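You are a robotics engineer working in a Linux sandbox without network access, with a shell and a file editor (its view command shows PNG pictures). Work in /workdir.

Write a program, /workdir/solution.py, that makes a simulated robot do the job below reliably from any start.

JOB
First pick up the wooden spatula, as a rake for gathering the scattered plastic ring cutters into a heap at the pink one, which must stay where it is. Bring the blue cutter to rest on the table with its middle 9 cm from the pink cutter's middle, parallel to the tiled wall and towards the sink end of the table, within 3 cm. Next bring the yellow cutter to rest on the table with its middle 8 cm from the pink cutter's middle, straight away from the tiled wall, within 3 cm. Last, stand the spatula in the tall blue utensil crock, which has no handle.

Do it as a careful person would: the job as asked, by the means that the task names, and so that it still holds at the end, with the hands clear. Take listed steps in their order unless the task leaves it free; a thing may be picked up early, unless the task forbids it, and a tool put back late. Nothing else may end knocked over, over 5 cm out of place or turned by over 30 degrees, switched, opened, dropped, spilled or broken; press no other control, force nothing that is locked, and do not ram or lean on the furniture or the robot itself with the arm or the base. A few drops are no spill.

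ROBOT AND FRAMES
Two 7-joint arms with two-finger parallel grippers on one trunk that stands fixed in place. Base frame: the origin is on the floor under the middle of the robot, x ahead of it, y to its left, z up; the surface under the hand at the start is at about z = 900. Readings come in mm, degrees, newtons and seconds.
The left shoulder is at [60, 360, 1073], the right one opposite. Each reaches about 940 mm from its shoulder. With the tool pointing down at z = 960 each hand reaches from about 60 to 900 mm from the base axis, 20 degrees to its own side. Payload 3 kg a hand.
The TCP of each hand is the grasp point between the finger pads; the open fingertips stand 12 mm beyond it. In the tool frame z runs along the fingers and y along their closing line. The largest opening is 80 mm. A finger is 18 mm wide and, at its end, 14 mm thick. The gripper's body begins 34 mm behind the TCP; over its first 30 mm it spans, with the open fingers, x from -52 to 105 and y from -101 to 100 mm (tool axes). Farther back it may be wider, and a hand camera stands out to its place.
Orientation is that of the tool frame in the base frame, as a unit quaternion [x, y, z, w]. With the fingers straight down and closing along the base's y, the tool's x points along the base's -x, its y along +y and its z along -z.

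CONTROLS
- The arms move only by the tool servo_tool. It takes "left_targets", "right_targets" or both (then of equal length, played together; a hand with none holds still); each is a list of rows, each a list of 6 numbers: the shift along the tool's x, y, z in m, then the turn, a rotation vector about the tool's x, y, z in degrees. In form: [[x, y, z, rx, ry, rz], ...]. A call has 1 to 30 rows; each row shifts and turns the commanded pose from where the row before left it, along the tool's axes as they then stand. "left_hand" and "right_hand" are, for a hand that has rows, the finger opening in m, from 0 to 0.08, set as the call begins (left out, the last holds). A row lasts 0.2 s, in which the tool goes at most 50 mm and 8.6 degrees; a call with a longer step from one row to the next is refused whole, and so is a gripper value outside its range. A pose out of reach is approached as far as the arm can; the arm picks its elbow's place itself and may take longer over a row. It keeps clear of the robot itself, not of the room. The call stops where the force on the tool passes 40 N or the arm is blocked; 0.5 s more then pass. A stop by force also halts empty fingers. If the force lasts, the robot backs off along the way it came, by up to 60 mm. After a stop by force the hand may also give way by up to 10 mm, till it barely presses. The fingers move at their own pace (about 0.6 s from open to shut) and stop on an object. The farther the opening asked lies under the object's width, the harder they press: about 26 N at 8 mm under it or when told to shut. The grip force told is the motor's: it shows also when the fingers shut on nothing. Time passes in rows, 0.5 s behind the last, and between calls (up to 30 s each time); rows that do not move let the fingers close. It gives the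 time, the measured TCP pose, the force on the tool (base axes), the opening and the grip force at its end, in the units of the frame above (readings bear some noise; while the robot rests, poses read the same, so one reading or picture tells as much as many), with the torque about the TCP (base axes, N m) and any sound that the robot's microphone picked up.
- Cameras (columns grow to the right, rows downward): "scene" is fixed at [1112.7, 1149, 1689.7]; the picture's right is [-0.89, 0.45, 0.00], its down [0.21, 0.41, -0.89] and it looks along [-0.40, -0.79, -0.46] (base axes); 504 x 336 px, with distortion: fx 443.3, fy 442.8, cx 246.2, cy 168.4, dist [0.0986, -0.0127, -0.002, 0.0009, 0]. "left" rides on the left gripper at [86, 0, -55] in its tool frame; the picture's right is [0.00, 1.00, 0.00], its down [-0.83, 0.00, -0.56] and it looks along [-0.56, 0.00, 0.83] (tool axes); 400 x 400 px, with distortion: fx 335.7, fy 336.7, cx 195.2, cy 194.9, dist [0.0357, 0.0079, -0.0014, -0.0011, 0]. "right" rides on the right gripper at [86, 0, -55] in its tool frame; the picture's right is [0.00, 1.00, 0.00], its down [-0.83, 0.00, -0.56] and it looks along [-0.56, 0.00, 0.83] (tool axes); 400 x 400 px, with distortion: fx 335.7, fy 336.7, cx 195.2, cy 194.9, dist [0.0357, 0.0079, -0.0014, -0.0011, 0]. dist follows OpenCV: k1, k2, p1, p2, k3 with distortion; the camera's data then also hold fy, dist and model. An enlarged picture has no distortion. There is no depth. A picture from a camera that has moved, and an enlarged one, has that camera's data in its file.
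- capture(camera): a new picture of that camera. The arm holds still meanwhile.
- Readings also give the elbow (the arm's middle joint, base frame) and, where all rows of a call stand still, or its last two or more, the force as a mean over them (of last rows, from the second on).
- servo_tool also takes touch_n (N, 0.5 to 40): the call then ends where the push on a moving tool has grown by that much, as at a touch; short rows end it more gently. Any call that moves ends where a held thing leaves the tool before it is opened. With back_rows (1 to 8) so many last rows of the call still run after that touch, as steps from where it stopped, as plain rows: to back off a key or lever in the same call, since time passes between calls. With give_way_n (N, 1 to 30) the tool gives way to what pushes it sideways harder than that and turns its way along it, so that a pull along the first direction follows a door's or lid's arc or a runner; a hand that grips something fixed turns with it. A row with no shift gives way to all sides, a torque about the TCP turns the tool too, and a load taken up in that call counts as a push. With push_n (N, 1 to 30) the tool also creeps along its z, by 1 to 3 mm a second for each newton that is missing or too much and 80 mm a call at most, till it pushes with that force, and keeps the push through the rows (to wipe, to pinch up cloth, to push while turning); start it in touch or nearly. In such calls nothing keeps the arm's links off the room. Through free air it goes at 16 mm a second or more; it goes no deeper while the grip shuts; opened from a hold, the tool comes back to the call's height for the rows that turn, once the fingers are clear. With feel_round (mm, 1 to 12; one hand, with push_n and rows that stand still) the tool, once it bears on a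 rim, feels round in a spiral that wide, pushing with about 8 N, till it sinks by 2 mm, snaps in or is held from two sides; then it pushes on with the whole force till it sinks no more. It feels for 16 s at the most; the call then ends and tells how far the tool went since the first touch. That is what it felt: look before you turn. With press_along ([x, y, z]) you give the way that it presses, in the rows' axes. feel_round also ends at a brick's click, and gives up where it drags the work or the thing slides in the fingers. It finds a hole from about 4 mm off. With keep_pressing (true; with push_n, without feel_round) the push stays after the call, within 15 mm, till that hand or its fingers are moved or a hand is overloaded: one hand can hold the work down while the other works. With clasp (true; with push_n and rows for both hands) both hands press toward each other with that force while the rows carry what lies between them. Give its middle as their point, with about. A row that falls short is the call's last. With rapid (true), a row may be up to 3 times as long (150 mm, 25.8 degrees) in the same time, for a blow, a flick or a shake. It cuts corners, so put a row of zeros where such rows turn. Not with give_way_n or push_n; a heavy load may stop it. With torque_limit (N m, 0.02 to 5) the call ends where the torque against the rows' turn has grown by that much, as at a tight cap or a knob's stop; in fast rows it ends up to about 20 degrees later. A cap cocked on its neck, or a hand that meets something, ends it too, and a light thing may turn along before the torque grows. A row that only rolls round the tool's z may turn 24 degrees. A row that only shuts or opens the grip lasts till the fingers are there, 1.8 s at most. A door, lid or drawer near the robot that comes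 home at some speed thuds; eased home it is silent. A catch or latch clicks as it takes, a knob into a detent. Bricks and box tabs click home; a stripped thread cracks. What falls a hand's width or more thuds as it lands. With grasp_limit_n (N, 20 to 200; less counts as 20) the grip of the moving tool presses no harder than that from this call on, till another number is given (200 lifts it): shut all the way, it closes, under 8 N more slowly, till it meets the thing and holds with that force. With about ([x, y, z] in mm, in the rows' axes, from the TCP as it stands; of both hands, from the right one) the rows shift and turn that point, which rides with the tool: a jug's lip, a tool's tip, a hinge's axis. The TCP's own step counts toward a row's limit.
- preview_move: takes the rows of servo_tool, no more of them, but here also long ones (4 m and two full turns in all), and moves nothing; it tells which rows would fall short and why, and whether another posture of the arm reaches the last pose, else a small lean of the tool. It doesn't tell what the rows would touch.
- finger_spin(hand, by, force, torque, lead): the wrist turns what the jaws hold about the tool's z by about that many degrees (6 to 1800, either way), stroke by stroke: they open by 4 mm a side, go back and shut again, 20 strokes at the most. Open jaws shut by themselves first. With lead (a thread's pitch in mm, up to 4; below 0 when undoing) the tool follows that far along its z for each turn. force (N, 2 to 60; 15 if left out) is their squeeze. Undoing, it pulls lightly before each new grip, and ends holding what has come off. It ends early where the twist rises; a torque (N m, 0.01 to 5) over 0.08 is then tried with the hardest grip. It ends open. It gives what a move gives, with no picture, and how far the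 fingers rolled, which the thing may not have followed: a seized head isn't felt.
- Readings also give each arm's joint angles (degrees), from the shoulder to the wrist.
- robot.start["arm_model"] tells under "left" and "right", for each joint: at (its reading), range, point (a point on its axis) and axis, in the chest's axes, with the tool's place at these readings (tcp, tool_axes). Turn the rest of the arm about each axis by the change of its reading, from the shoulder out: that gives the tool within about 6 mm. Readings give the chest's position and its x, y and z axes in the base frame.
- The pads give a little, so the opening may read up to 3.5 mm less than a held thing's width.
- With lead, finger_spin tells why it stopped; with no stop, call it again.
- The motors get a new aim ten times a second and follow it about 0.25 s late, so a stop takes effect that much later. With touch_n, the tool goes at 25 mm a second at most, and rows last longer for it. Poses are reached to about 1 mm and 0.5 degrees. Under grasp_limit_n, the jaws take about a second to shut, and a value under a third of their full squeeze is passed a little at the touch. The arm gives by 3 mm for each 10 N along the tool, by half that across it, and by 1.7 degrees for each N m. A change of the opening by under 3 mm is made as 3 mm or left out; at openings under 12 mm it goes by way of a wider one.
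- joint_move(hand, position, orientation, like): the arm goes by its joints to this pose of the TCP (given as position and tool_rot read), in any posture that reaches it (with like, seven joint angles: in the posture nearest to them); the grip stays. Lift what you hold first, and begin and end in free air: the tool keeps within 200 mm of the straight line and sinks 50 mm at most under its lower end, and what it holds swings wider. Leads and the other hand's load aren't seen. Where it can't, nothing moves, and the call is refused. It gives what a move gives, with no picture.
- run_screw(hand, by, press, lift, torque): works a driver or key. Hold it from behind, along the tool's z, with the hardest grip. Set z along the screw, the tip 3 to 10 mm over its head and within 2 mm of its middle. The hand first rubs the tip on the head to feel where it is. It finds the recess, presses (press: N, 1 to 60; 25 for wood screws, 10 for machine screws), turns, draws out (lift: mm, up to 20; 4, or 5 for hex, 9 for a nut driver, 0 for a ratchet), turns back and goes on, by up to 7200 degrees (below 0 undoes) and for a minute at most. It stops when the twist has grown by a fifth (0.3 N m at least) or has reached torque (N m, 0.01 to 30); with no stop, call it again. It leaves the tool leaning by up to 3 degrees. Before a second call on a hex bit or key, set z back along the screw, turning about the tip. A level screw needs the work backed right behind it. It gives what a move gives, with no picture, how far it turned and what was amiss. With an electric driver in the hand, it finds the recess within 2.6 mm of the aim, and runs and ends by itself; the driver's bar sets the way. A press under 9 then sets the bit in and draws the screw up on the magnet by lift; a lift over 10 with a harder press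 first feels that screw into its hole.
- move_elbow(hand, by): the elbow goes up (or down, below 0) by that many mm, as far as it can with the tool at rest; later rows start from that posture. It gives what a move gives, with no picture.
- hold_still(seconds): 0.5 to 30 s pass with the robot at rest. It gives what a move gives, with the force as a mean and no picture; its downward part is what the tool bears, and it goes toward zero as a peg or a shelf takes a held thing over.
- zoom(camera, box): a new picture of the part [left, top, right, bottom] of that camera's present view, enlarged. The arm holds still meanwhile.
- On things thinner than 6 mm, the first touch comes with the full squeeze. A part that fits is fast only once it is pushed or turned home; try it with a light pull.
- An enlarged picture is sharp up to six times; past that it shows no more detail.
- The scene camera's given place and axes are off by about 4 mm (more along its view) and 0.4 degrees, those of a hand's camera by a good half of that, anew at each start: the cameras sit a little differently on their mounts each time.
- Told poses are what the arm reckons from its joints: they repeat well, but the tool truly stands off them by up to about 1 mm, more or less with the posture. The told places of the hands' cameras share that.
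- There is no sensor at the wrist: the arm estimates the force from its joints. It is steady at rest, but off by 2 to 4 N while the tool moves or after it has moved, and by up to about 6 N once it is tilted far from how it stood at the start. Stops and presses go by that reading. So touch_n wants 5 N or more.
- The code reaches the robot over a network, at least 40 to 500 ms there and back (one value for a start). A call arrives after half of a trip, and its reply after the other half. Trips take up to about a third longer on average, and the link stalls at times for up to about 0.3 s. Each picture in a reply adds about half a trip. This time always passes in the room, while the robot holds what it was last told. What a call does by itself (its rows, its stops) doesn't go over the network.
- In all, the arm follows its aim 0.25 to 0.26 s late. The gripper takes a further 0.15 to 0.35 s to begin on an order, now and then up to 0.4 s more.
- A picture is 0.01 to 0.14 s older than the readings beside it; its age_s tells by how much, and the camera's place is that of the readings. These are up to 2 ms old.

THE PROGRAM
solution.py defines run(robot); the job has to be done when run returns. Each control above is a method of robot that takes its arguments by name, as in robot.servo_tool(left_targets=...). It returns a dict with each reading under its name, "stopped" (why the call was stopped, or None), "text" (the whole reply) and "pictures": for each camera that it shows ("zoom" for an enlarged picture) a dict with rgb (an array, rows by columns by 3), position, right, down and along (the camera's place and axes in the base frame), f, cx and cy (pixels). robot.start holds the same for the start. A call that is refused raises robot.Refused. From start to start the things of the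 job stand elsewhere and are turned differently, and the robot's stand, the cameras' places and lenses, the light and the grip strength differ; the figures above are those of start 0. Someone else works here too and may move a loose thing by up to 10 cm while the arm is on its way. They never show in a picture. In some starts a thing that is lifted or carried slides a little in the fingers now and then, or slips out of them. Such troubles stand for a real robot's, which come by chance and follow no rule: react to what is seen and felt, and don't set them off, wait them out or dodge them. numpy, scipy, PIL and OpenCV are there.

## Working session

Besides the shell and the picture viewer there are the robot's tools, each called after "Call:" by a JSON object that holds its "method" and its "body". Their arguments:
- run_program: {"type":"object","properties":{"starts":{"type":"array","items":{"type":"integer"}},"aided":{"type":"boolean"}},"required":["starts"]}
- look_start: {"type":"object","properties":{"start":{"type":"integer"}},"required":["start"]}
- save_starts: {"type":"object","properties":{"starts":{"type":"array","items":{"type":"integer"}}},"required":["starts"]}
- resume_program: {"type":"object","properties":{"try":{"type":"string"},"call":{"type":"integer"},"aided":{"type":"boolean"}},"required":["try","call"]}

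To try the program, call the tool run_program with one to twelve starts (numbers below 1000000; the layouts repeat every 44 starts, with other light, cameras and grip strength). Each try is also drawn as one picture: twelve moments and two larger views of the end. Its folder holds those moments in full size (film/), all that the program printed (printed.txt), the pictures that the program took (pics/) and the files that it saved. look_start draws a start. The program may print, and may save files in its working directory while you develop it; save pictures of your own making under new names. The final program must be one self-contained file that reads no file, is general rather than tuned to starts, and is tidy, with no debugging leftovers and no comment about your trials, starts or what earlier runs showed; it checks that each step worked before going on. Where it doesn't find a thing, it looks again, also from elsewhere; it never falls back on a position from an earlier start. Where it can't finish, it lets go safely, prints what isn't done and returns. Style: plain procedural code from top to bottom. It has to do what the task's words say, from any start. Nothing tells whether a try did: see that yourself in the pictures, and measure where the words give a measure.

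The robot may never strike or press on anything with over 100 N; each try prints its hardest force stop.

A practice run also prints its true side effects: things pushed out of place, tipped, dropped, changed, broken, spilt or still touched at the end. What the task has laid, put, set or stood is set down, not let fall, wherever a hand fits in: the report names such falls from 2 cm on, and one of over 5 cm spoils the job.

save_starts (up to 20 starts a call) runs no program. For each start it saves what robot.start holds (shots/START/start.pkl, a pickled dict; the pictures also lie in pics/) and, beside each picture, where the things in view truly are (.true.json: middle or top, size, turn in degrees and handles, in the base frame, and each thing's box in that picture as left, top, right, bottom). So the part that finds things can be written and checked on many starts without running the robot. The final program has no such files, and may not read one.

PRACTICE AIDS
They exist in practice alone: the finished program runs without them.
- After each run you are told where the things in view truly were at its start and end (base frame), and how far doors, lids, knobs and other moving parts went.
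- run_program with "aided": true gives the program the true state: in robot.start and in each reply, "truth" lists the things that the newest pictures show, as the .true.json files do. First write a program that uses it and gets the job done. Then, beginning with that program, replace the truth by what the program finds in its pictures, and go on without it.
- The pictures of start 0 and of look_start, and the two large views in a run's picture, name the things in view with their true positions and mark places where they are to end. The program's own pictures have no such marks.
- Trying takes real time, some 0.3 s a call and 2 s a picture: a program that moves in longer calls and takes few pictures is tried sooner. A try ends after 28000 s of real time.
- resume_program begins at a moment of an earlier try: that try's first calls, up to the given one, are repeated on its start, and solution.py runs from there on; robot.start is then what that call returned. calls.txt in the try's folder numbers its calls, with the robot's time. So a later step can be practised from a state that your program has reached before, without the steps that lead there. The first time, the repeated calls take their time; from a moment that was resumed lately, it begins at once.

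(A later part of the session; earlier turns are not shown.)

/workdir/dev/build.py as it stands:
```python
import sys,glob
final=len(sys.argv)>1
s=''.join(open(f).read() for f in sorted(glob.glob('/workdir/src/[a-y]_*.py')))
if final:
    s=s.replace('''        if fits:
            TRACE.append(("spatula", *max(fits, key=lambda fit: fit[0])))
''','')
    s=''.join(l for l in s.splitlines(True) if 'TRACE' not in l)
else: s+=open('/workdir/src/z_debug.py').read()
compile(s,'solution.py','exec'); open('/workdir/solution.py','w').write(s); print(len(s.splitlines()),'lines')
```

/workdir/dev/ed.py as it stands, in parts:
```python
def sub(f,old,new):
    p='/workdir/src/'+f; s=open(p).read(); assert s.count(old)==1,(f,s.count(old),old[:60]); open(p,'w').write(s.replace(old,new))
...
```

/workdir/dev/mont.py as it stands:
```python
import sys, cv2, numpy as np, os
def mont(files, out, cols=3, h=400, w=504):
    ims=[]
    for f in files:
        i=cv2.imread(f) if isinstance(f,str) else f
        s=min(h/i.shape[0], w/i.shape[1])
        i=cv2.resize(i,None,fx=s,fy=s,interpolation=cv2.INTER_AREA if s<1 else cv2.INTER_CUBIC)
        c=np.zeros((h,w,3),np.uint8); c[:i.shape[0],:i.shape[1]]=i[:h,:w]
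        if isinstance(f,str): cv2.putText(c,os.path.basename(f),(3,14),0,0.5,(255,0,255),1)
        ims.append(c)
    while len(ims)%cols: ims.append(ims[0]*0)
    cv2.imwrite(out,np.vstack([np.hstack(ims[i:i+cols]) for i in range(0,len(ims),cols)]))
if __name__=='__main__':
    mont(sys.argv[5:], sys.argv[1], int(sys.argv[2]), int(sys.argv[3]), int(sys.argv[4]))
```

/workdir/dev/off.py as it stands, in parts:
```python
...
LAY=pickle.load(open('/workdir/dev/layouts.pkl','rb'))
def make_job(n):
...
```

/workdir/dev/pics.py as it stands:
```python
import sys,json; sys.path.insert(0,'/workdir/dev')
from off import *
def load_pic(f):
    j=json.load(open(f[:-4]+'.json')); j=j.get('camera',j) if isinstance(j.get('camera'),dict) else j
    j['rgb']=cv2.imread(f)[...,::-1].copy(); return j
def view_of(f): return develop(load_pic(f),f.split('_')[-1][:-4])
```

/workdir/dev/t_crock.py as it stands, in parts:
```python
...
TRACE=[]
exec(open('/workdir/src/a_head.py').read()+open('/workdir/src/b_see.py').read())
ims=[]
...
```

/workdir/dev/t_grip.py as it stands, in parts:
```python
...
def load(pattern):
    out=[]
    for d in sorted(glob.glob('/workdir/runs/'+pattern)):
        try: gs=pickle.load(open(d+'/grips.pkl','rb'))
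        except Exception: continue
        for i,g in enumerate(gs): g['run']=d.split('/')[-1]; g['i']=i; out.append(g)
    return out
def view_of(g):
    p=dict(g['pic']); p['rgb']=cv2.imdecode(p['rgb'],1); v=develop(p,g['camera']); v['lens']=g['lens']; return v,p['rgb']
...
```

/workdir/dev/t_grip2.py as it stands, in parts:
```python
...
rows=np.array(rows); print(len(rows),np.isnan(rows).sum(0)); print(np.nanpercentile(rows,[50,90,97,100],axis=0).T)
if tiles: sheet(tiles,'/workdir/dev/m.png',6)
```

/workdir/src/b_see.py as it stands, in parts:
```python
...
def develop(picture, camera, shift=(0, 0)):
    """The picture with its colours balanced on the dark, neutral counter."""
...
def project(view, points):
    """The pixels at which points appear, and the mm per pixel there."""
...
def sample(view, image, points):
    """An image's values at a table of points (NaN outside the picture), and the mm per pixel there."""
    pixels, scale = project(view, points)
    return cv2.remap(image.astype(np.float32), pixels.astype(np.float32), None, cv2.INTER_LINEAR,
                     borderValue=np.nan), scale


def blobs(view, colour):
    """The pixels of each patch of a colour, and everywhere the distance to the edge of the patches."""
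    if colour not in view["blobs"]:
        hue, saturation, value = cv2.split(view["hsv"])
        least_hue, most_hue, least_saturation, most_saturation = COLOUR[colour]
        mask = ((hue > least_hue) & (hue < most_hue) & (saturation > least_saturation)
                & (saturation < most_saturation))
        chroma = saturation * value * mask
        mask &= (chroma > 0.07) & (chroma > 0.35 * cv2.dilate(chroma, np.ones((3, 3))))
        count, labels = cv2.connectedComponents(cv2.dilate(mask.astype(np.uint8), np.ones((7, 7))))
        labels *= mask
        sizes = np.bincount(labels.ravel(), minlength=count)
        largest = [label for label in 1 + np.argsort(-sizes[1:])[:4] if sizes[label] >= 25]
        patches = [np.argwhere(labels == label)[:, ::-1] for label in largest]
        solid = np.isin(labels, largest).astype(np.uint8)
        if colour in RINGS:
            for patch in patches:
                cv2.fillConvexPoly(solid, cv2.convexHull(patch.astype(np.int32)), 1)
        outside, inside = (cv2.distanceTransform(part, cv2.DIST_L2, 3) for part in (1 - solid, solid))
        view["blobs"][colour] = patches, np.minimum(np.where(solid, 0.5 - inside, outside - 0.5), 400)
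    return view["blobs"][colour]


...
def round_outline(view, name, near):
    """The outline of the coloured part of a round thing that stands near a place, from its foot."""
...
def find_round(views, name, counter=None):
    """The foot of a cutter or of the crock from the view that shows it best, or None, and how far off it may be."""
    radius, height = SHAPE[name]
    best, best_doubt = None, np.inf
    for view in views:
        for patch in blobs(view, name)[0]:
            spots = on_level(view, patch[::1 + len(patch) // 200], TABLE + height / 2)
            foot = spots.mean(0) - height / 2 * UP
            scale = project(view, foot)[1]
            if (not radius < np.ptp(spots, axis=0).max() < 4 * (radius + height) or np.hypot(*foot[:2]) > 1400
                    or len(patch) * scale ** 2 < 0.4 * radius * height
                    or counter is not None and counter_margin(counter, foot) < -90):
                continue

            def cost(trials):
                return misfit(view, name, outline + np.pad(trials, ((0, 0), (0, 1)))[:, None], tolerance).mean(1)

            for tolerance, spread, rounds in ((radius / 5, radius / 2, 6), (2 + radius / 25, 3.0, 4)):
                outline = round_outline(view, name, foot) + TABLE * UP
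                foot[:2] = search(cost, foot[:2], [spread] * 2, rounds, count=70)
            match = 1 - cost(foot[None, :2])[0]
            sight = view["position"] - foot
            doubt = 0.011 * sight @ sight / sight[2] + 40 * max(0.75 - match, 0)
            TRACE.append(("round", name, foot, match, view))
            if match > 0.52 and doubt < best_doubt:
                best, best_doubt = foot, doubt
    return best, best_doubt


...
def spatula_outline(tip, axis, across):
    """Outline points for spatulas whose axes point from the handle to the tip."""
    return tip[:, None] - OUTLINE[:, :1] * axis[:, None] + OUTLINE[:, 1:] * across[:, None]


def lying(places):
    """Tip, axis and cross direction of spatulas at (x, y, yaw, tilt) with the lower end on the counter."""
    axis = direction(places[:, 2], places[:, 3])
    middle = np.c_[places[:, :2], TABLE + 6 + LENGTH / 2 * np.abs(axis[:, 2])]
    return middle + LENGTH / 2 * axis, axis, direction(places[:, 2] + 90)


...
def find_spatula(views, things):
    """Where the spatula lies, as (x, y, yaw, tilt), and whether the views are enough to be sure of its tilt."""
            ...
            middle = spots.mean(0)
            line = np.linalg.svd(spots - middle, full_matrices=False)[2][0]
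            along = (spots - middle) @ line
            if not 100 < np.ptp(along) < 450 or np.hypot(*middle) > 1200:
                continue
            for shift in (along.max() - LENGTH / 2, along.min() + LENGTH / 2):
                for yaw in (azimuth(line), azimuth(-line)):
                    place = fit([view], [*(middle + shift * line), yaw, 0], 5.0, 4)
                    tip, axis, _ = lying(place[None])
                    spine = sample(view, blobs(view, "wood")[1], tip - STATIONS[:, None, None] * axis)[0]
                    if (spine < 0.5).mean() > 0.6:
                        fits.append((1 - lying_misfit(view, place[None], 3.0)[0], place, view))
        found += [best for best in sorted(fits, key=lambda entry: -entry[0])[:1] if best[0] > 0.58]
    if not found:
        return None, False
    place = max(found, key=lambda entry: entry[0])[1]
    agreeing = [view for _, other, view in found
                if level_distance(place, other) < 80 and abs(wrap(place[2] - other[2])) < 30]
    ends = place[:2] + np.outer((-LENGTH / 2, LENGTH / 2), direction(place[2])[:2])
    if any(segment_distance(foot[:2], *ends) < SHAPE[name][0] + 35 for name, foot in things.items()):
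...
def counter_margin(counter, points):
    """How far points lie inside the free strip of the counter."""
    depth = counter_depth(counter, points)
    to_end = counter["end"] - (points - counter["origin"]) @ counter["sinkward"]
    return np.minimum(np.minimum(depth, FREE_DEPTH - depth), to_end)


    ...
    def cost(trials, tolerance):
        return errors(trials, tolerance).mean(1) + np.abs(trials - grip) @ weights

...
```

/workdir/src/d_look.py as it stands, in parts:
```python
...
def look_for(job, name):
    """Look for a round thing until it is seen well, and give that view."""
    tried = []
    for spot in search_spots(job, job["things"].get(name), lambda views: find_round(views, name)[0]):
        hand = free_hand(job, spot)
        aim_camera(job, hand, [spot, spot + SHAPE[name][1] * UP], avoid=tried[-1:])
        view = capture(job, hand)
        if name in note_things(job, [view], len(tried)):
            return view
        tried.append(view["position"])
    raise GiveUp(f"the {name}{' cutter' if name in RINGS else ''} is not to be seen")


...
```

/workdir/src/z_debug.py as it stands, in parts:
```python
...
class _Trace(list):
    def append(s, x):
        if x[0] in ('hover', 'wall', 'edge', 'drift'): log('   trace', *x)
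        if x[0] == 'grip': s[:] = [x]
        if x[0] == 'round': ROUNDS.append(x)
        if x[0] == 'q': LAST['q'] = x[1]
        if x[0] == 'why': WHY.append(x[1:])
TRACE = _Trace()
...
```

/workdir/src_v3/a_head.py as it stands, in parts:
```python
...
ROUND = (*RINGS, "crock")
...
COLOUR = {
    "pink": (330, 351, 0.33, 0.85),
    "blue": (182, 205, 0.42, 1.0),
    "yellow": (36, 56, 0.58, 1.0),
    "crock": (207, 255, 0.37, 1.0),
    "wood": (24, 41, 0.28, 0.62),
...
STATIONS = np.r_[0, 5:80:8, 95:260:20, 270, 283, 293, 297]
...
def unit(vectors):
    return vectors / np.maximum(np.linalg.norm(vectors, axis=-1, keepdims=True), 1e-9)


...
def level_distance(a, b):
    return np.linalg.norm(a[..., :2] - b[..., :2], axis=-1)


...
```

Call:
{"method": "save_starts", "body": {"starts": [88,89,90,91,92,93,94,95,96,97,98,99,100,101,102,103,104,105,106,107]}}

```text
shots/88: start.pkl, pics/000_scene.true.json, pics/000_right.true.json, pics/000_left.true.json
shots/89: start.pkl, pics/000_scene.true.json, pics/000_right.true.json, pics/000_left.true.json
shots/90: start.pkl, pics/000_scene.true.json, pics/000_right.true.json, pics/000_left.true.json
shots/91: start.pkl, pics/000_scene.true.json, pics/000_right.true.json, pics/000_left.true.json
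shots/92: start.pkl, pics/000_scene.true.json, pics/000_right.true.json, pics/000_left.true.json
shots/93: start.pkl, pics/000_scene.true.json, pics/000_right.true.json, pics/000_left.true.json
shots/94: start.pkl, pics/000_scene.true.json, pics/000_right.true.json, pics/000_left.true.json
shots/95: start.pkl, pics/000_scene.true.json, pics/000_right.true.json, pics/000_left.true.json
shots/96: start.pkl, pics/000_scene.true.json, pics/000_right.true.json, pics/000_left.true.json
shots/97: start.pkl, pics/000_scene.true.json, pics/000_right.true.json, pics/000_left.true.json
shots/98: start.pkl, pics/000_scene.true.json, pics/000_right.true.json, pics/000_left.true.json
shots/99: start.pkl, pics/000_scene.true.json, pics/000_right.true.json, pics/000_left.true.json
shots/100: start.pkl, pics/000_scene.true.json, pics/000_right.true.json, pics/000_left.true.json
shots/101: start.pkl, pics/000_scene.true.json, pics/000_right.true.json, pics/000_left.true.json
shots/102: start.pkl, pics/000_scene.true.json, pics/000_right.true.json, pics/000_left.true.json
shots/103: start.pkl, pics/000_scene.true.json, pics/000_right.true.json, pics/000_left.true.json
shots/104: start.pkl, pics/000_scene.true.json, pics/000_right.true.json, pics/000_left.true.json
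shots/105: start.pkl, pics/000_scene.true.json, pics/000_right.true.json, pics/000_left.true.json
shots/106: start.pkl, pics/000_scene.true.json, pics/000_right.true.json, pics/000_left.true.json
shots/107: start.pkl, pics/000_scene.true.json, pics/000_right.true.json, pics/000_left.true.json
```

Call:
{"method": "save_starts", "body": {"starts": [132,133,134,135,136,137,138,139,140,141,142,143,144,145,146,147,148,149,150,151]}}

```text
shots/132: start.pkl, pics/000_scene.true.json, pics/000_right.true.json, pics/000_left.true.json
shots/133: start.pkl, pics/000_scene.true.json, pics/000_right.true.json, pics/000_left.true.json
shots/134: start.pkl, pics/000_scene.true.json, pics/000_right.true.json, pics/000_left.true.json
shots/135: start.pkl, pics/000_scene.true.json, pics/000_right.true.json, pics/000_left.true.json
shots/136: start.pkl, pics/000_scene.true.json, pics/000_right.true.json, pics/000_left.true.json
shots/137: start.pkl, pics/000_scene.true.json, pics/000_right.true.json, pics/000_left.true.json
shots/138: start.pkl, pics/000_scene.true.json, pics/000_right.true.json, pics/000_left.true.json
shots/139: start.pkl, pics/000_scene.true.json, pics/000_right.true.json, pics/000_left.true.json
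shots/140: start.pkl, pics/000_scene.true.json, pics/000_right.true.json, pics/000_left.true.json
shots/141: start.pkl, pics/000_scene.true.json, pics/000_right.true.json, pics/000_left.true.json
shots/142: start.pkl, pics/000_scene.true.json, pics/000_right.true.json, pics/000_left.true.json
shots/143: start.pkl, pics/000_scene.true.json, pics/000_right.true.json, pics/000_left.true.json
shots/144: start.pkl, pics/000_scene.true.json, pics/000_right.true.json, pics/000_left.true.json
shots/145: start.pkl, pics/000_scene.true.json, pics/000_right.true.json, pics/000_left.true.json
shots/146: start.pkl, pics/000_scene.true.json, pics/000_right.true.json, pics/000_left.true.json
shots/147: start.pkl, pics/000_scene.true.json, pics/000_right.true.json, pics/000_left.true.json
shots/148: start.pkl, pics/000_scene.true.json, pics/000_right.true.json, pics/000_left.true.json
shots/149: start.pkl, pics/000_scene.true.json, pics/000_right.true.json, pics/000_left.true.json
shots/150: start.pkl, pics/000_scene.true.json, pics/000_right.true.json, pics/000_left.true.json
shots/151: start.pkl, pics/000_scene.true.json, pics/000_right.true.json, pics/000_left.true.json
```

Call:
{"method": "save_starts", "body": {"starts": [176,177,178,179,180,181,182,183,184,185,186,187,188,189,190,191,192,193,194,195]}}

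```text
shots/176: start.pkl, pics/000_scene.true.json, pics/000_right.true.json, pics/000_left.true.json
shots/177: start.pkl, pics/000_scene.true.json, pics/000_right.true.json, pics/000_left.true.json
shots/178: start.pkl, pics/000_scene.true.json, pics/000_right.true.json, pics/000_left.true.json
shots/179: start.pkl, pics/000_scene.true.json, pics/000_right.true.json, pics/000_left.true.json
shots/180: start.pkl, pics/000_scene.true.json, pics/000_right.true.json, pics/000_left.true.json
shots/181: start.pkl, pics/000_scene.true.json, pics/000_right.true.json, pics/000_left.true.json
shots/182: start.pkl, pics/000_scene.true.json, pics/000_right.true.json, pics/000_left.true.json
shots/183: start.pkl, pics/000_scene.true.json, pics/000_right.true.json, pics/000_left.true.json
shots/184: start.pkl, pics/000_scene.true.json, pics/000_right.true.json, pics/000_left.true.json
shots/185: start.pkl, pics/000_scene.true.json, pics/000_right.true.json, pics/000_left.true.json
shots/186: start.pkl, pics/000_scene.true.json, pics/000_right.true.json, pics/000_left.true.json
shots/187: start.pkl, pics/000_scene.true.json, pics/000_right.true.json, pics/000_left.true.json
shots/188: start.pkl, pics/000_scene.true.json, pics/000_right.true.json, pics/000_left.true.json
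shots/189: start.pkl, pics/000_scene.true.json, pics/000_right.true.json, pics/000_left.true.json
shots/190: start.pkl, pics/000_scene.true.json, pics/000_right.true.json, pics/000_left.true.json
shots/191: start.pkl, pics/000_scene.true.json, pics/000_right.true.json, pics/000_left.true.json
shots/192: start.pkl, pics/000_scene.true.json, pics/000_right.true.json, pics/000_left.true.json
shots/193: start.pkl, pics/000_scene.true.json, pics/000_right.true.json, pics/000_left.true.json
shots/194: start.pkl, pics/000_scene.true.json, pics/000_right.true.json, pics/000_left.true.json
shots/195: start.pkl, pics/000_scene.true.json, pics/000_right.true.json, pics/000_left.true.json
```

```bash
cd /workdir && cat > dev/t_shots.py <<'E'
import sys,json,os; sys.path.insert(0,'/workdir/dev')
from pics import *
N={'pink':'large dough cutter','blue':'round dough cutter','yellow':'small dough cutter','crock':'utensil crock','wood':'wooden spatula'}
st={}; HS={k:[] for k in N}
for s in sorted(map(int,os.listdir('/workdir/shots'))):
    d=pickle.load(open(f'/workdir/shots/{s}/start.pkl','rb')); L=LAY[s%44]
    for cam,pic in d['pictures'].items():
        T={t['name']:t for t in json.load(open(f'/workdir/shots/{s}/pics/000_{cam}.true.json'))['things']}
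        v=develop(pic,cam); H,W=pic['rgb'].shape[:2]
        for k,n in N.items():
            true=np.array(L['spat' if k=='wood' else k][:2],float)
            b=T.get(n,{}).get('box'); whole=b is not None and b[0]>2 and b[1]>2 and b[2]<W-2 and b[3]<(H-2 if cam=='scene' else 290)
            f=find_spatula([v],{})[0] if k=='wood' else find_round([v],k)[0]
            key=(k,'scene' if cam=='scene' else 'hand'); S=st.setdefault(key,dict(ok=0,miss=[],false=[],err=[]))
            if f is None:
                if whole: S['miss'].append(f'{s}{cam[0]}')
            else:
                e=np.linalg.norm(f[:2]-true)
                if e>(70 if cam=='scene' else 25): S['false'].append(f'{s}{cam[0]}:{e:.0f}')
                else:
                    S['ok']+=1; S['err'].append(e)
                    if whole and cam!='scene':
                        P=blobs(v,k)[0]; p=[p for p in P if b[0]<=p[:,0].mean()<=b[2] and b[1]<=p[:,1].mean()<=b[3]]
                        if p: HS[k].append(np.median(v['hsv'][p[0][:,1],p[0][:,0]],0)*(1,100,100))
for k,S in st.items(): print(k,'ok',S['ok'],np.percentile(S['err'],[50,95,100]),'miss',len(S['miss']),S['miss'][:14],'false',S['false'][:14])
for k in HS: print(k,COLOUR[k],np.percentile(HS[k],[0,2,50,98,100],axis=0).T)
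E
time python3 dev/t_shots.py
```

```text
('pink', 'scene') ok 97 [12. 33. 59.] miss 1 ['194s'] false []
('blue', 'scene') ok 100 [11. 30. 49.] miss 0 [] false []
('yellow', 'scene') ok 96 [13. 34. 60.] miss 2 ['9s', '47s'] false ['91s:238', '107s:635']
('crock', 'scene') ok 96 [ 8. 24. 49.] miss 0 [] false []
('wood', 'scene') ok 69 [10. 26. 47.] miss 6 ['17s', '52s', '94s', '96s', '104s', '107s'] false ['0s:266', '1s:444', '4s:430', '5s:417', '6s:388', '18s:375', '19s:442', '45s:472', '47s:519', '51s:325', '56s:401', '60s:449', '61s:491', '63s:459']
('pink', 'hand') ok 162 [ 9. 21. 24.] miss 0 [] false ['54l:26', '139l:359', '142r:26']
('blue', 'hand') ok 76 [3. 7. 9.] miss 0 [] false []
('yellow', 'hand') ok 89 [3. 7. 8.] miss 0 [] false ['5l:669', '17l:840', '49l:664', '51l:750', '61l:842', '105l:791', '137l:572', '149l:857', '181l:823', '183l:893', '193l:846']
('crock', 'hand') ok 79 [ 4.  7. 10.] miss 0 [] false []
('wood', 'hand') ok 87 [ 4.  7. 10.] miss 3 ['19r', '100l', '177l'] false []
pink (330, 351, 0.33, 0.85) [[341. 342. 344. 346. 347.]
 [ 46.  47.  52.  56.  56.]
 [ 45.  46.  71.  89.  93.]]
blue (182, 205, 0.42, 1.0) [[192. 193. 197. 199. 199.]
 [ 57.  59.  68.  72.  73.]
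 [ 40.  45.  66.  85.  97.]]
yellow (36, 56, 0.58, 1.0) [[41. 41. 43. 46. 49.]
 [69. 70. 77. 82. 82.]
 [57. 60. 75. 90. 96.]]
crock (207, 255, 0.37, 1.0) [[215. 215. 216. 216. 217.]
 [ 66.  66.  72.  76.  76.]
 [ 24.  24.  35.  39.  39.]]
wood (24, 41, 0.28, 0.62) [[31. 31. 32. 33. 35.]
 [41. 43. 47. 50. 50.]
 [52. 53. 68. 81. 83.]]
real	1m10.990s
user	0m55.649s
sys	0m16.222s
```

```bash
cd /workdir && python3 - <<'E'
import sys; sys.path.insert(0,'/workdir/dev')
from pics import *
from mont import mont
ims=[]
for s,cam,k in [(0,'scene','wood'),(1,'scene','wood'),(5,'scene','wood'),(52,'scene','wood'),(19,'right','wood'),(100,'left','wood'),(177,'left','wood'),(139,'left','pink'),(5,'left','yellow'),(51,'left','yellow'),(137,'left','yellow'),(107,'scene','yellow')]:
    pic=pickle.load(open(f'/workdir/shots/{s}/start.pkl','rb'))['pictures'][cam]; v=develop(pic,cam); im=pic['rgb'][...,::-1].copy()
    im[blobs(v,k)[1]<0]=(0,255,0)
    if k=='wood':
        f=find_spatula([v],{})[0]; pts=None if f is None else spatula_outline(*lying(f[None]))[0]
    else:
        f=find_round([v],k)[0]; pts=f+round_outline(v,k,f); print(s,cam,k,f,counter_margin(make_job(s%44)['counter'],f),find_round([v],k)[1])
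    if pts is not None:
        for p in project(v,pts)[0]: cv2.circle(im,tuple(int(x) for x in p),1,(255,0,255),-1)
    cv2.putText(im,f'{s} {cam} {k}',(3,14),0,.5,(0,0,255),1); ims.append(im)
mont(ims,'/workdir/dev/m.png',4,336,400)
E
```

```text
139 left pink [526. 169. 900.] 208.6394368144267 13.37336711821051
5 left yellow [1206.   -3.  900.] -420.7067306141064 28.025527743434118
51 left yellow [1162.   -1.  900.] -427.17706684217615 28.375731774631404
137 left yellow [1086.    7.  900.] -300.7211585580171 21.598990931881552
107 scene yellow [1219. -382.  900.] -397.01293857136454 35.58921171532956
```

View /workdir/dev/m.png

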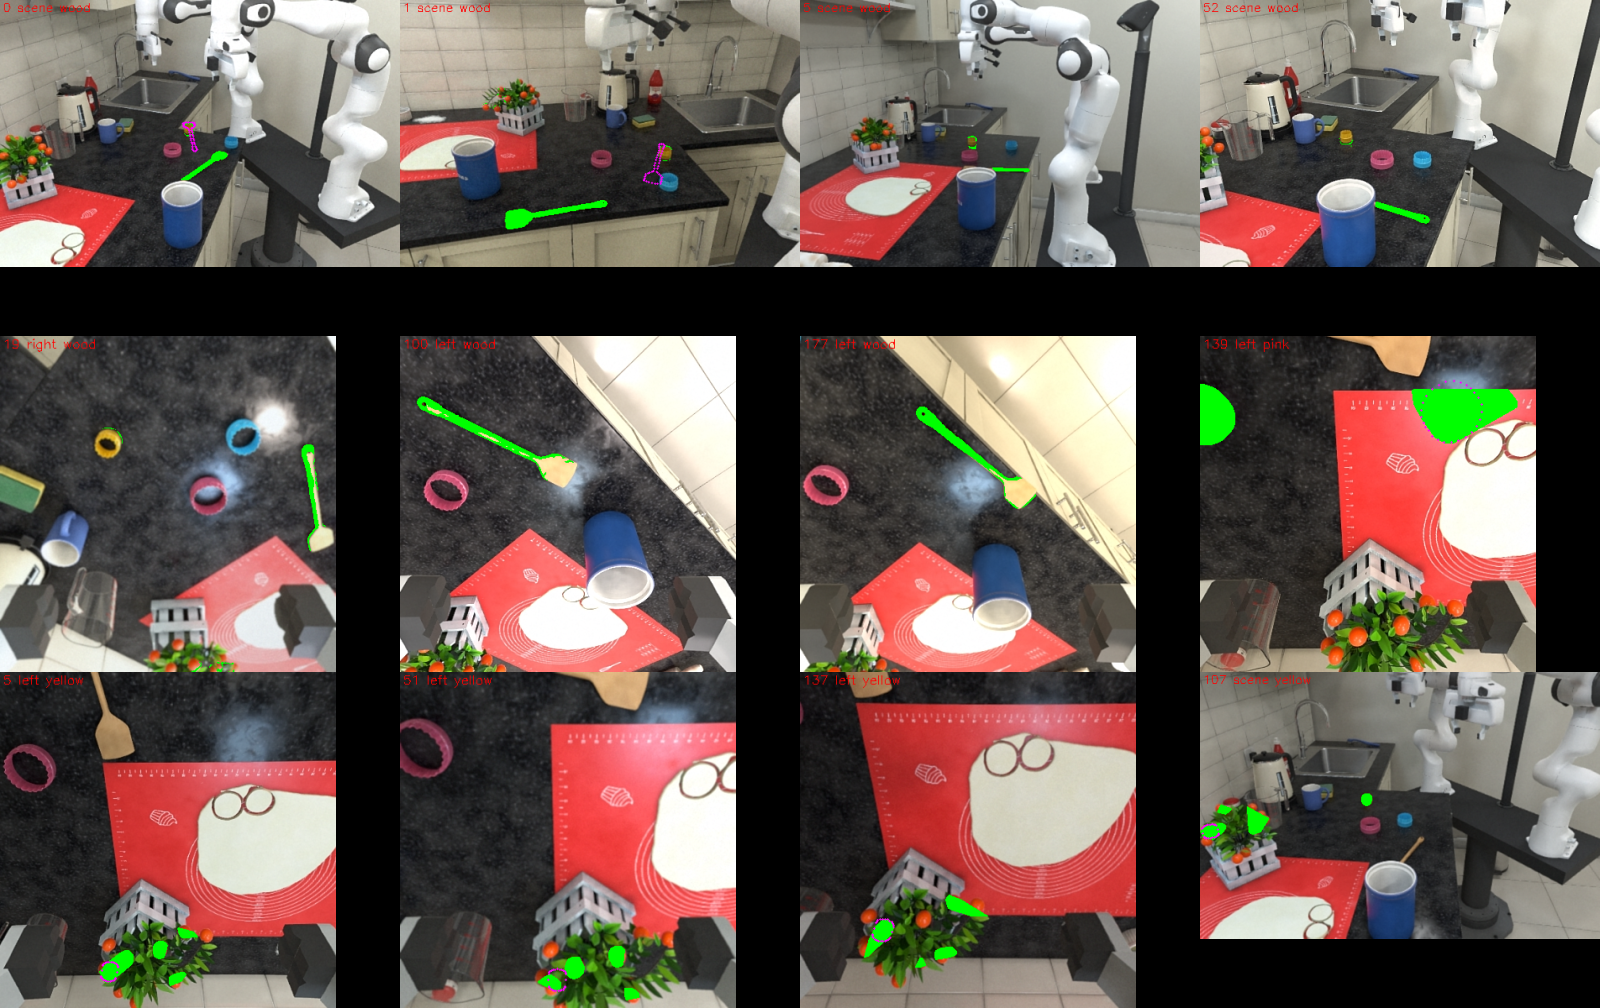

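```bash
cd /workdir && python3 - <<'E'
import sys,json,os; sys.path.insert(0,'/workdir/dev')
from pics import *
np.set_printoptions(precision=0)
R=[]
for s in sorted(map(int,os.listdir('/workdir/shots'))):
    d=pickle.load(open(f'/workdir/shots/{s}/start.pkl','rb')); L=LAY[s%44]
    for cam in ('left','right'):
        pic=d['pictures'][cam]; v=develop(pic,cam)
        tip,axis,ac=lying(np.array([[*L['spat'][:2],L['syaw'],0.]]))
        pts=tip[:,None]-np.linspace(20,40,5)[:,None,None]*axis+np.linspace(-10,10,5)[None,:,None]*ac
        px=project(v,pts)[0].reshape(-1,2).round().astype(int)
        if px.min()<0 or px[:,0].max()>399 or px[:,1].max()>285: continue
        h=np.median(v['hsv'][px[:,1],px[:,0]],0)*(1,100,100); raw=np.median(pic['rgb'][px[:,1],px[:,0]],0)
        hs=v['hsv'].reshape(-1,3); pale=hs[(hs[:,2]>.5)&(hs[:,1]<.4)&(hs[:,0]>20)&(hs[:,0]<70)&(hs[:,1]>.1)]
        R.append((s,cam[0],h,raw,np.percentile(pale[:,:2]*(1,100),[50,90],axis=0).T.ravel() if len(pale)>3000 else None))
R.sort(key=lambda r:r[2][1])
for r in R[:16]: print(*r)
print(len(R)); R.sort(key=lambda r:-r[2][0])
for r in R[:6]: print(*r)
P=np.array([r[4] for r in R if r[4] is not None]); print('pale hue50 hue90 sat50 sat90',np.percentile(P,[0,10,50,90,100],axis=0))
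E
```

```text
151 r [ 80.   3. 100.] [255. 255. 243.] [48. 59. 17. 25.]
19 r [55. 22. 93.] [234. 230. 186.] [49. 56. 18. 29.]
52 r [42. 27. 96.] [234. 226. 186.] [40. 44. 13. 25.]
101 r [52. 29. 98.] [255. 238. 175.] [47. 55. 17. 30.]
136 r [ 41.  32. 101.] [255. 231. 179.] [46. 49. 13. 23.]
184 r [41. 32. 93.] [238. 210. 163.] [48. 53. 18. 28.]
140 r [43. 33. 91.] [255. 205. 146.] [54. 66. 14. 33.]
8 r [40. 34. 91.] [240. 206. 148.] [49. 52. 17. 32.]
100 l [47. 34. 98.] [255. 227. 164.] [48. 55. 12. 33.]
195 r [ 47.  35. 102.] [255. 239. 177.] [46. 50. 15. 34.]
4 r [ 42.  35. 101.] [255. 226. 174.] [48. 52. 13. 21.]
177 l [47. 35. 95.] [255. 223. 147.] [48. 62. 16. 19.]
107 r [37. 38. 80.] [197. 174. 131.] [43. 45. 15. 23.]
137 r [39. 39. 99.] [255. 215. 155.] [46. 52. 13. 29.]
180 r [ 36.  39. 103.] [255. 221. 166.] [44. 46. 12. 20.]
48 r [35. 40. 88.] [197. 188. 150.] [40. 43. 16. 23.]
100
151 r [ 80.   3. 100.] [255. 255. 243.] [48. 59. 17. 25.]
19 r [55. 22. 93.] [234. 230. 186.] [49. 56. 18. 29.]
101 r [52. 29. 98.] [255. 238. 175.] [47. 55. 17. 30.]
195 r [ 47.  35. 102.] [255. 239. 177.] [46. 50. 15. 34.]
177 l [47. 35. 95.] [255. 223. 147.] [48. 62. 16. 19.]
100 l [47. 34. 98.] [255. 227. 164.] [48. 55. 12. 33.]
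pale hue50 hue90 sat50 sat90 [[36. 42. 11. 14.]
 [39. 44. 13. 17.]
 [42. 47. 15. 19.]
 [48. 56. 17. 25.]
 [56. 66. 18. 34.]]
```

```bash
cd /workdir && cat dev/t_grip2.py; ls runs | sed 's/_start.*//' | uniq -c | tr '\n' ' '; du -sh runs; df -h /workdir | tail -1
```

```text
import sys; sys.path.insert(0,'/workdir/dev')
from t_grip import *
gs=[g for g in load(sys.argv[1]) if g['truth']]; rows=[]; tiles=[]
for g in gs:
    v,_=view_of(g); TRACE.clear(); r=find_grip(v,g['pose'],g['prior']); t=TRACE[-1]
    old=g['fit'][0] if g['fit'][1]>0.58 else None
    rows.append((err(g,g['prior']),err(g,old),err(g,r)))
    if r is not None and err(g,r)>float(sys.argv[2]) and len(tiles)<12: tiles.append(tile(g,[r],text=f"{t[2]:.2f} {t[3]:.2f} e{err(g,r):.0f} p{err(g,g['prior']):.0f}")); print(g['run'],g['i'],g['prior'],r,round(err(g,r)))
rows=np.array(rows); print(len(rows),np.isnan(rows).sum(0)); print(np.nanpercentile(rows,[50,90,97,100],axis=0).T)
if tiles: sheet(tiles,'/workdir/dev/m.png',6)
      1 002       1 003       1 004       1 005       6 006       5 007       6 008      10 010       1 011       1 012       6 013       1 014       6 015       1 016       6 017      12 018       6 019      12 020 1.7G	runs
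/dev/vda        252G  3.3G   78G   5% /
```

```bash
cd /workdir && cat dev/t_grip.py && python3 dev/t_grip2.py 020 9 2>&1 | tail -8 && cat > /tmp/e3.py <<'E'
import sys; sys.path.insert(0,'/workdir/dev')
from ed import *
sub('b_see.py','''        mask = ((hue > least_hue)''','''        if colour == "wood":
            bleached = np.clip((value - 0.85) / 0.15, 0, 1)
            most_hue, least_saturation = most_hue + 19 * bleached, least_saturation - 0.05 * bleached
        mask = ((hue > least_hue)''')
sub('b_see.py','''                    tip, axis, _ = lying(place[None])
                    spine = sample(view, blobs(view, "wood")[1], tip - STATIONS[:, None, None] * axis)[0]
                    if (spine < 0.5).mean() > 0.6:
''','''                    tip, axis, _ = (part[0] for part in lying(place[None]))
                    spine = sample(view, blobs(view, "wood")[1], tip - STATIONS[:, None, None] * axis)[0]
                    if (spine < 0.5).mean() > 0.6 and abs(axis @ unit(tip - view["position"])) < 0.92:
''')
sub('b_see.py','''            match = 1 - cost(foot[None, :2])[0]
''','''            match = 1 - cost(foot[None, :2])[0]
            patch_area, outline_area = (cv2.contourArea(cv2.convexHull(pixels.astype(np.float32)))
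                                        for pixels in (patch, project(view, outline + foot * (1, 1, 0))[0]))
''')
sub('b_see.py','''("round", name, foot, match, view))''','''("round", name, foot, match, view, patch_area / outline_area))''')
sub('d_look.py','''find_round(views, name)[0]):''','''find_round(views, name, job["counter"])[0]):''')
E
python3 /tmp/e3.py && python3 dev/t_grip2.py 020 9 2>&1 | tail -8 && cat > dev/t_area.py <<'E'
import sys,json,os; sys.path.insert(0,'/workdir/dev')
from pics import *
N={'pink':'large dough cutter','blue':'round dough cutter','yellow':'small dough cutter','crock':'utensil crock'}
A={}
for s in sorted(map(int,os.listdir('/workdir/shots'))):
    d=pickle.load(open(f'/workdir/shots/{s}/start.pkl','rb')); L=LAY[s%44]; C=make_job(s%44)['counter']
    for cam,pic in d['pictures'].items():
        v=develop(pic,cam)
        for k in N:
            TRACE.clear(); find_round([v],k,C)
            for _,_,f,m,_,r in TRACE:
                if m>.52: A.setdefault((k,cam=='scene',np.linalg.norm(f[:2]-L[k][:2])<(70 if cam=='scene' else 35)),[]).append(r*100)
for k,v in sorted(A.items()): print(k,len(v),np.percentile(v,[0,5,50,95,100]))
E
python3 dev/t_area.py
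```

```text
import sys; sys.path.insert(0,'/workdir/dev')
from off import *
import cv2
def load(pattern):
    out=[]
    for d in sorted(glob.glob('/workdir/runs/'+pattern)):
        try: gs=pickle.load(open(d+'/grips.pkl','rb'))
        except Exception: continue
        for i,g in enumerate(gs): g['run']=d.split('/')[-1]; g['i']=i; out.append(g)
    return out
def view_of(g):
    p=dict(g['pic']); p['rgb']=cv2.imdecode(p['rgb'],1); v=develop(p,g['camera']); v['lens']=g['lens']; return v,p['rgb']
def err(g,grip):
    if g['truth'] is None or grip is None: return np.nan
    tip,axis,_=held(g['pose'],grip); return np.linalg.norm(tip-axis*LENGTH/2-g['truth']['centre'])
def tile(g,grips,size=260,text=''):
    v,rgb=view_of(g); tip,axis,_=held(g['pose'],g['prior']); c,sc=project(v,tip-130*axis); r=max(190/sc,40)
    k=size/(2*r); M=np.array([[k,0,-k*(c[0]-r)],[0,k,-k*(c[1]-r)]]); im=cv2.warpAffine(rgb,M,(size,size),flags=cv2.INTER_CUBIC)
    for gr,col in zip(grips,[(255,0,0),(0,255,0),(0,255,255)]):
        if gr is None: continue
        for p in project(v,spatula_outline(*held(g['pose'],gr[None]))[0])[0]:
            x,y=M@[*p,1]
            if 0<=x<size and 0<=y<size: im[int(y),int(x)]=col
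    cv2.putText(im,f"{g['run'][9:]}:{g['i']} {text}",(2,12),0,0.4,(255,255,0),1); return im
def sheet(tiles,out,cols=5):
    tiles=tiles+[tiles[0]*0]*(-len(tiles)%cols)
    cv2.imwrite(out,np.vstack([np.hstack(tiles[i:i+cols]) for i in range(0,len(tiles),cols)])[...,::-1])
if __name__=='__main__':
    gs=load('013_*'); print(len(gs)); print(gs[0]['truth'])
    bad=[g for g in gs if g['fit'][1]<0.58 or err(g,g['fit'][0])>9]
    print(len(bad)); 
    pick=[];last=None
    for g in bad:
        key=(g['run'],tuple(np.round(g['pose']/20)),tuple(np.round(np.array(g['pic']['position'])/20)))
        if key!=last: pick.append(g)
        last=key
    print(len(pick))
    sheet([tile(g,[g['fit'][0]],text=f"{g['fit'][1]:.2f} {g['fit'][2]:.2f} e{err(g,g['fit'][0]):.0f}") for g in pick[::max(1,len(pick)//25)][:30]],'/workdir/dev/m.png',6)
numpy/lib/_nanfunctions_impl.py:1616: RuntimeWarning: Mean of empty slice
  return np.nanmean(a, axis, out=out, keepdims=keepdims)
0 0
nan
numpy/lib/_nanfunctions_impl.py:1616: RuntimeWarning: Mean of empty slice
  return np.nanmean(a, axis, out=out, keepdims=keepdims)
0 0
nan
('blue', False, np.True_) 76 [ 57.  66. 101. 111. 113.]
('blue', True, np.True_) 100 [ 82.  99. 122. 152. 166.]
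('crock', False, np.True_) 79 [62. 70. 79. 84. 86.]
('crock', True, np.True_) 96 [ 65.  75.  90. 100. 136.]
('pink', False, np.False_) 1 [138. 138. 138. 138. 138.]
('pink', False, np.True_) 165 [ 51.  86. 102. 108. 110.]
('pink', True, np.False_) 1 [184. 184. 184. 184. 184.]
('pink', True, np.True_) 97 [ 59.  99. 110. 138. 149.]
('yellow', False, np.True_) 89 [ 81.  95. 104. 109. 111.]
('yellow', True, np.True_) 98 [ 78.  88. 103. 183. 240.]
```

```bash
cd /workdir && cat > /tmp/e4.py <<'E'
import sys; sys.path.insert(0,'/workdir/dev')
from ed import *
sub('b_see.py','''            patch_area, outline_area = (cv2.contourArea(cv2.convexHull(pixels.astype(np.float32)))
                                        for pixels in (patch, project(view, outline + foot * (1, 1, 0))[0]))
''','''            shown, expected = (cv2.convexHull(pixels.astype(np.float32))
                               for pixels in (patch, project(view, outline + foot * (1, 1, 0))[0]))
            excess = cv2.contourArea(shown) / (cv2.contourArea(expected) + 1.5 * cv2.arcLength(expected, True))
''')
sub('b_see.py','''view, patch_area / outline_area))''','''view, excess))''')
sub('b_see.py','''if match > 0.52 and doubt''','''if match > 0.52 and excess < 1.15 and doubt''')
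E
python3 /tmp/e4.py; cat > dev/t_area2.py <<'E'
from t_grip import *
A={k:[] for k in ROUND}
for g in load('020_*')[::2]:
    v,_=view_of(g); C=make_job(int(g['run'].split('start')[1])%44)['counter']
    for k in ROUND:
        TRACE.clear(); find_round([v],k,C)
        for _,_,f,m,_,r in TRACE:
            if m>.52: A[k].append((r*100,m*100,level_distance(f,g['things'][k])))
for k,v in A.items():
    v=np.array(v); print(k,len(v),np.percentile(v[:,0],[0,50,95,99,100]),v[np.argsort(-v[:,0])[:5]].tolist() and v[np.argsort(-v[:,0])[:5]].round().tolist())
E
cd dev; python3 t_area2.py; python3 t_grip2.py '020_*' 9 | tail -8; cd ..; git -C /workdir status 2>/dev/null | head -1
```

```text
pink 186 [11. 92. 95. 96. 99.] [[99.0, 88.0, 0.0], [97.0, 85.0, 0.0], [96.0, 81.0, 0.0], [96.0, 86.0, 3.0], [96.0, 92.0, 0.0]]
blue 203 [ 11.  92.  99. 110. 118.] [[118.0, 74.0, 7.0], [117.0, 72.0, 9.0], [110.0, 71.0, 5.0], [104.0, 73.0, 0.0], [103.0, 68.0, 0.0]]
yellow 160 [37. 84. 94. 95. 96.] [[96.0, 73.0, 3.0], [95.0, 89.0, 0.0], [95.0, 82.0, 0.0], [95.0, 87.0, 0.0], [95.0, 92.0, 0.0]]
crock 54 [58. 74. 91. 96. 98.] [[98.0, 64.0, 11.0], [95.0, 60.0, 8.0], [91.0, 61.0, 6.0], [91.0, 56.0, 37.0], [90.0, 61.0, 11.0]]
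020_start50 1 [206.  75. -16.] [213.  74.  -5.] 9
020_start50 26 [243.  50.   1.] [232.  51.   1.] 9
020_start54 4 [239.  50.   2.] [233.  53.   2.] 10
020_start58 5 [244.  76. -15.] [248.  83. -14.] 14
433 [ 0 42 42]
[[ 3.  6.  8. 21.]
 [ 2.  5.  7. 14.]
 [ 2.  5.  7. 14.]]
```

```bash
cd /workdir && sed -i 's/else find_round(\[v\],k)\[0\]/else find_round([v],k,make_job(s%44)["counter"])[0]/' dev/t_shots.py && python3 dev/t_shots.py | head -10 && python3 dev/build.py
```

```text
('pink', 'scene') ok 96 [12. 33. 59.] miss 1 ['194s'] false []
('blue', 'scene') ok 92 [11. 30. 49.] miss 8 ['9s', '11s', '45s', '50s', '56s', '99s', '141s', '148s'] false []
('yellow', 'scene') ok 92 [13. 34. 60.] miss 8 ['3s', '9s', '47s', '52s', '96s', '140s', '150s', '184s'] false []
('crock', 'scene') ok 94 [ 8. 24. 49.] miss 2 ['2s', '18s'] false []
('wood', 'scene') ok 90 [10. 28. 47.] miss 10 ['5s', '6s', '17s', '52s', '60s', '94s', '96s', '104s', '107s', '183s'] false []
('pink', 'hand') ok 163 [ 9. 21. 24.] miss 0 [] false ['54l:25', '142r:26']
('blue', 'hand') ok 76 [3. 7. 9.] miss 0 [] false []
('yellow', 'hand') ok 89 [3. 7. 8.] miss 0 [] false []
('crock', 'hand') ok 79 [ 4.  7. 10.] miss 0 [] false []
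('wood', 'hand') ok 90 [ 4.  8. 13.] miss 0 [] false []
1488 lines
```

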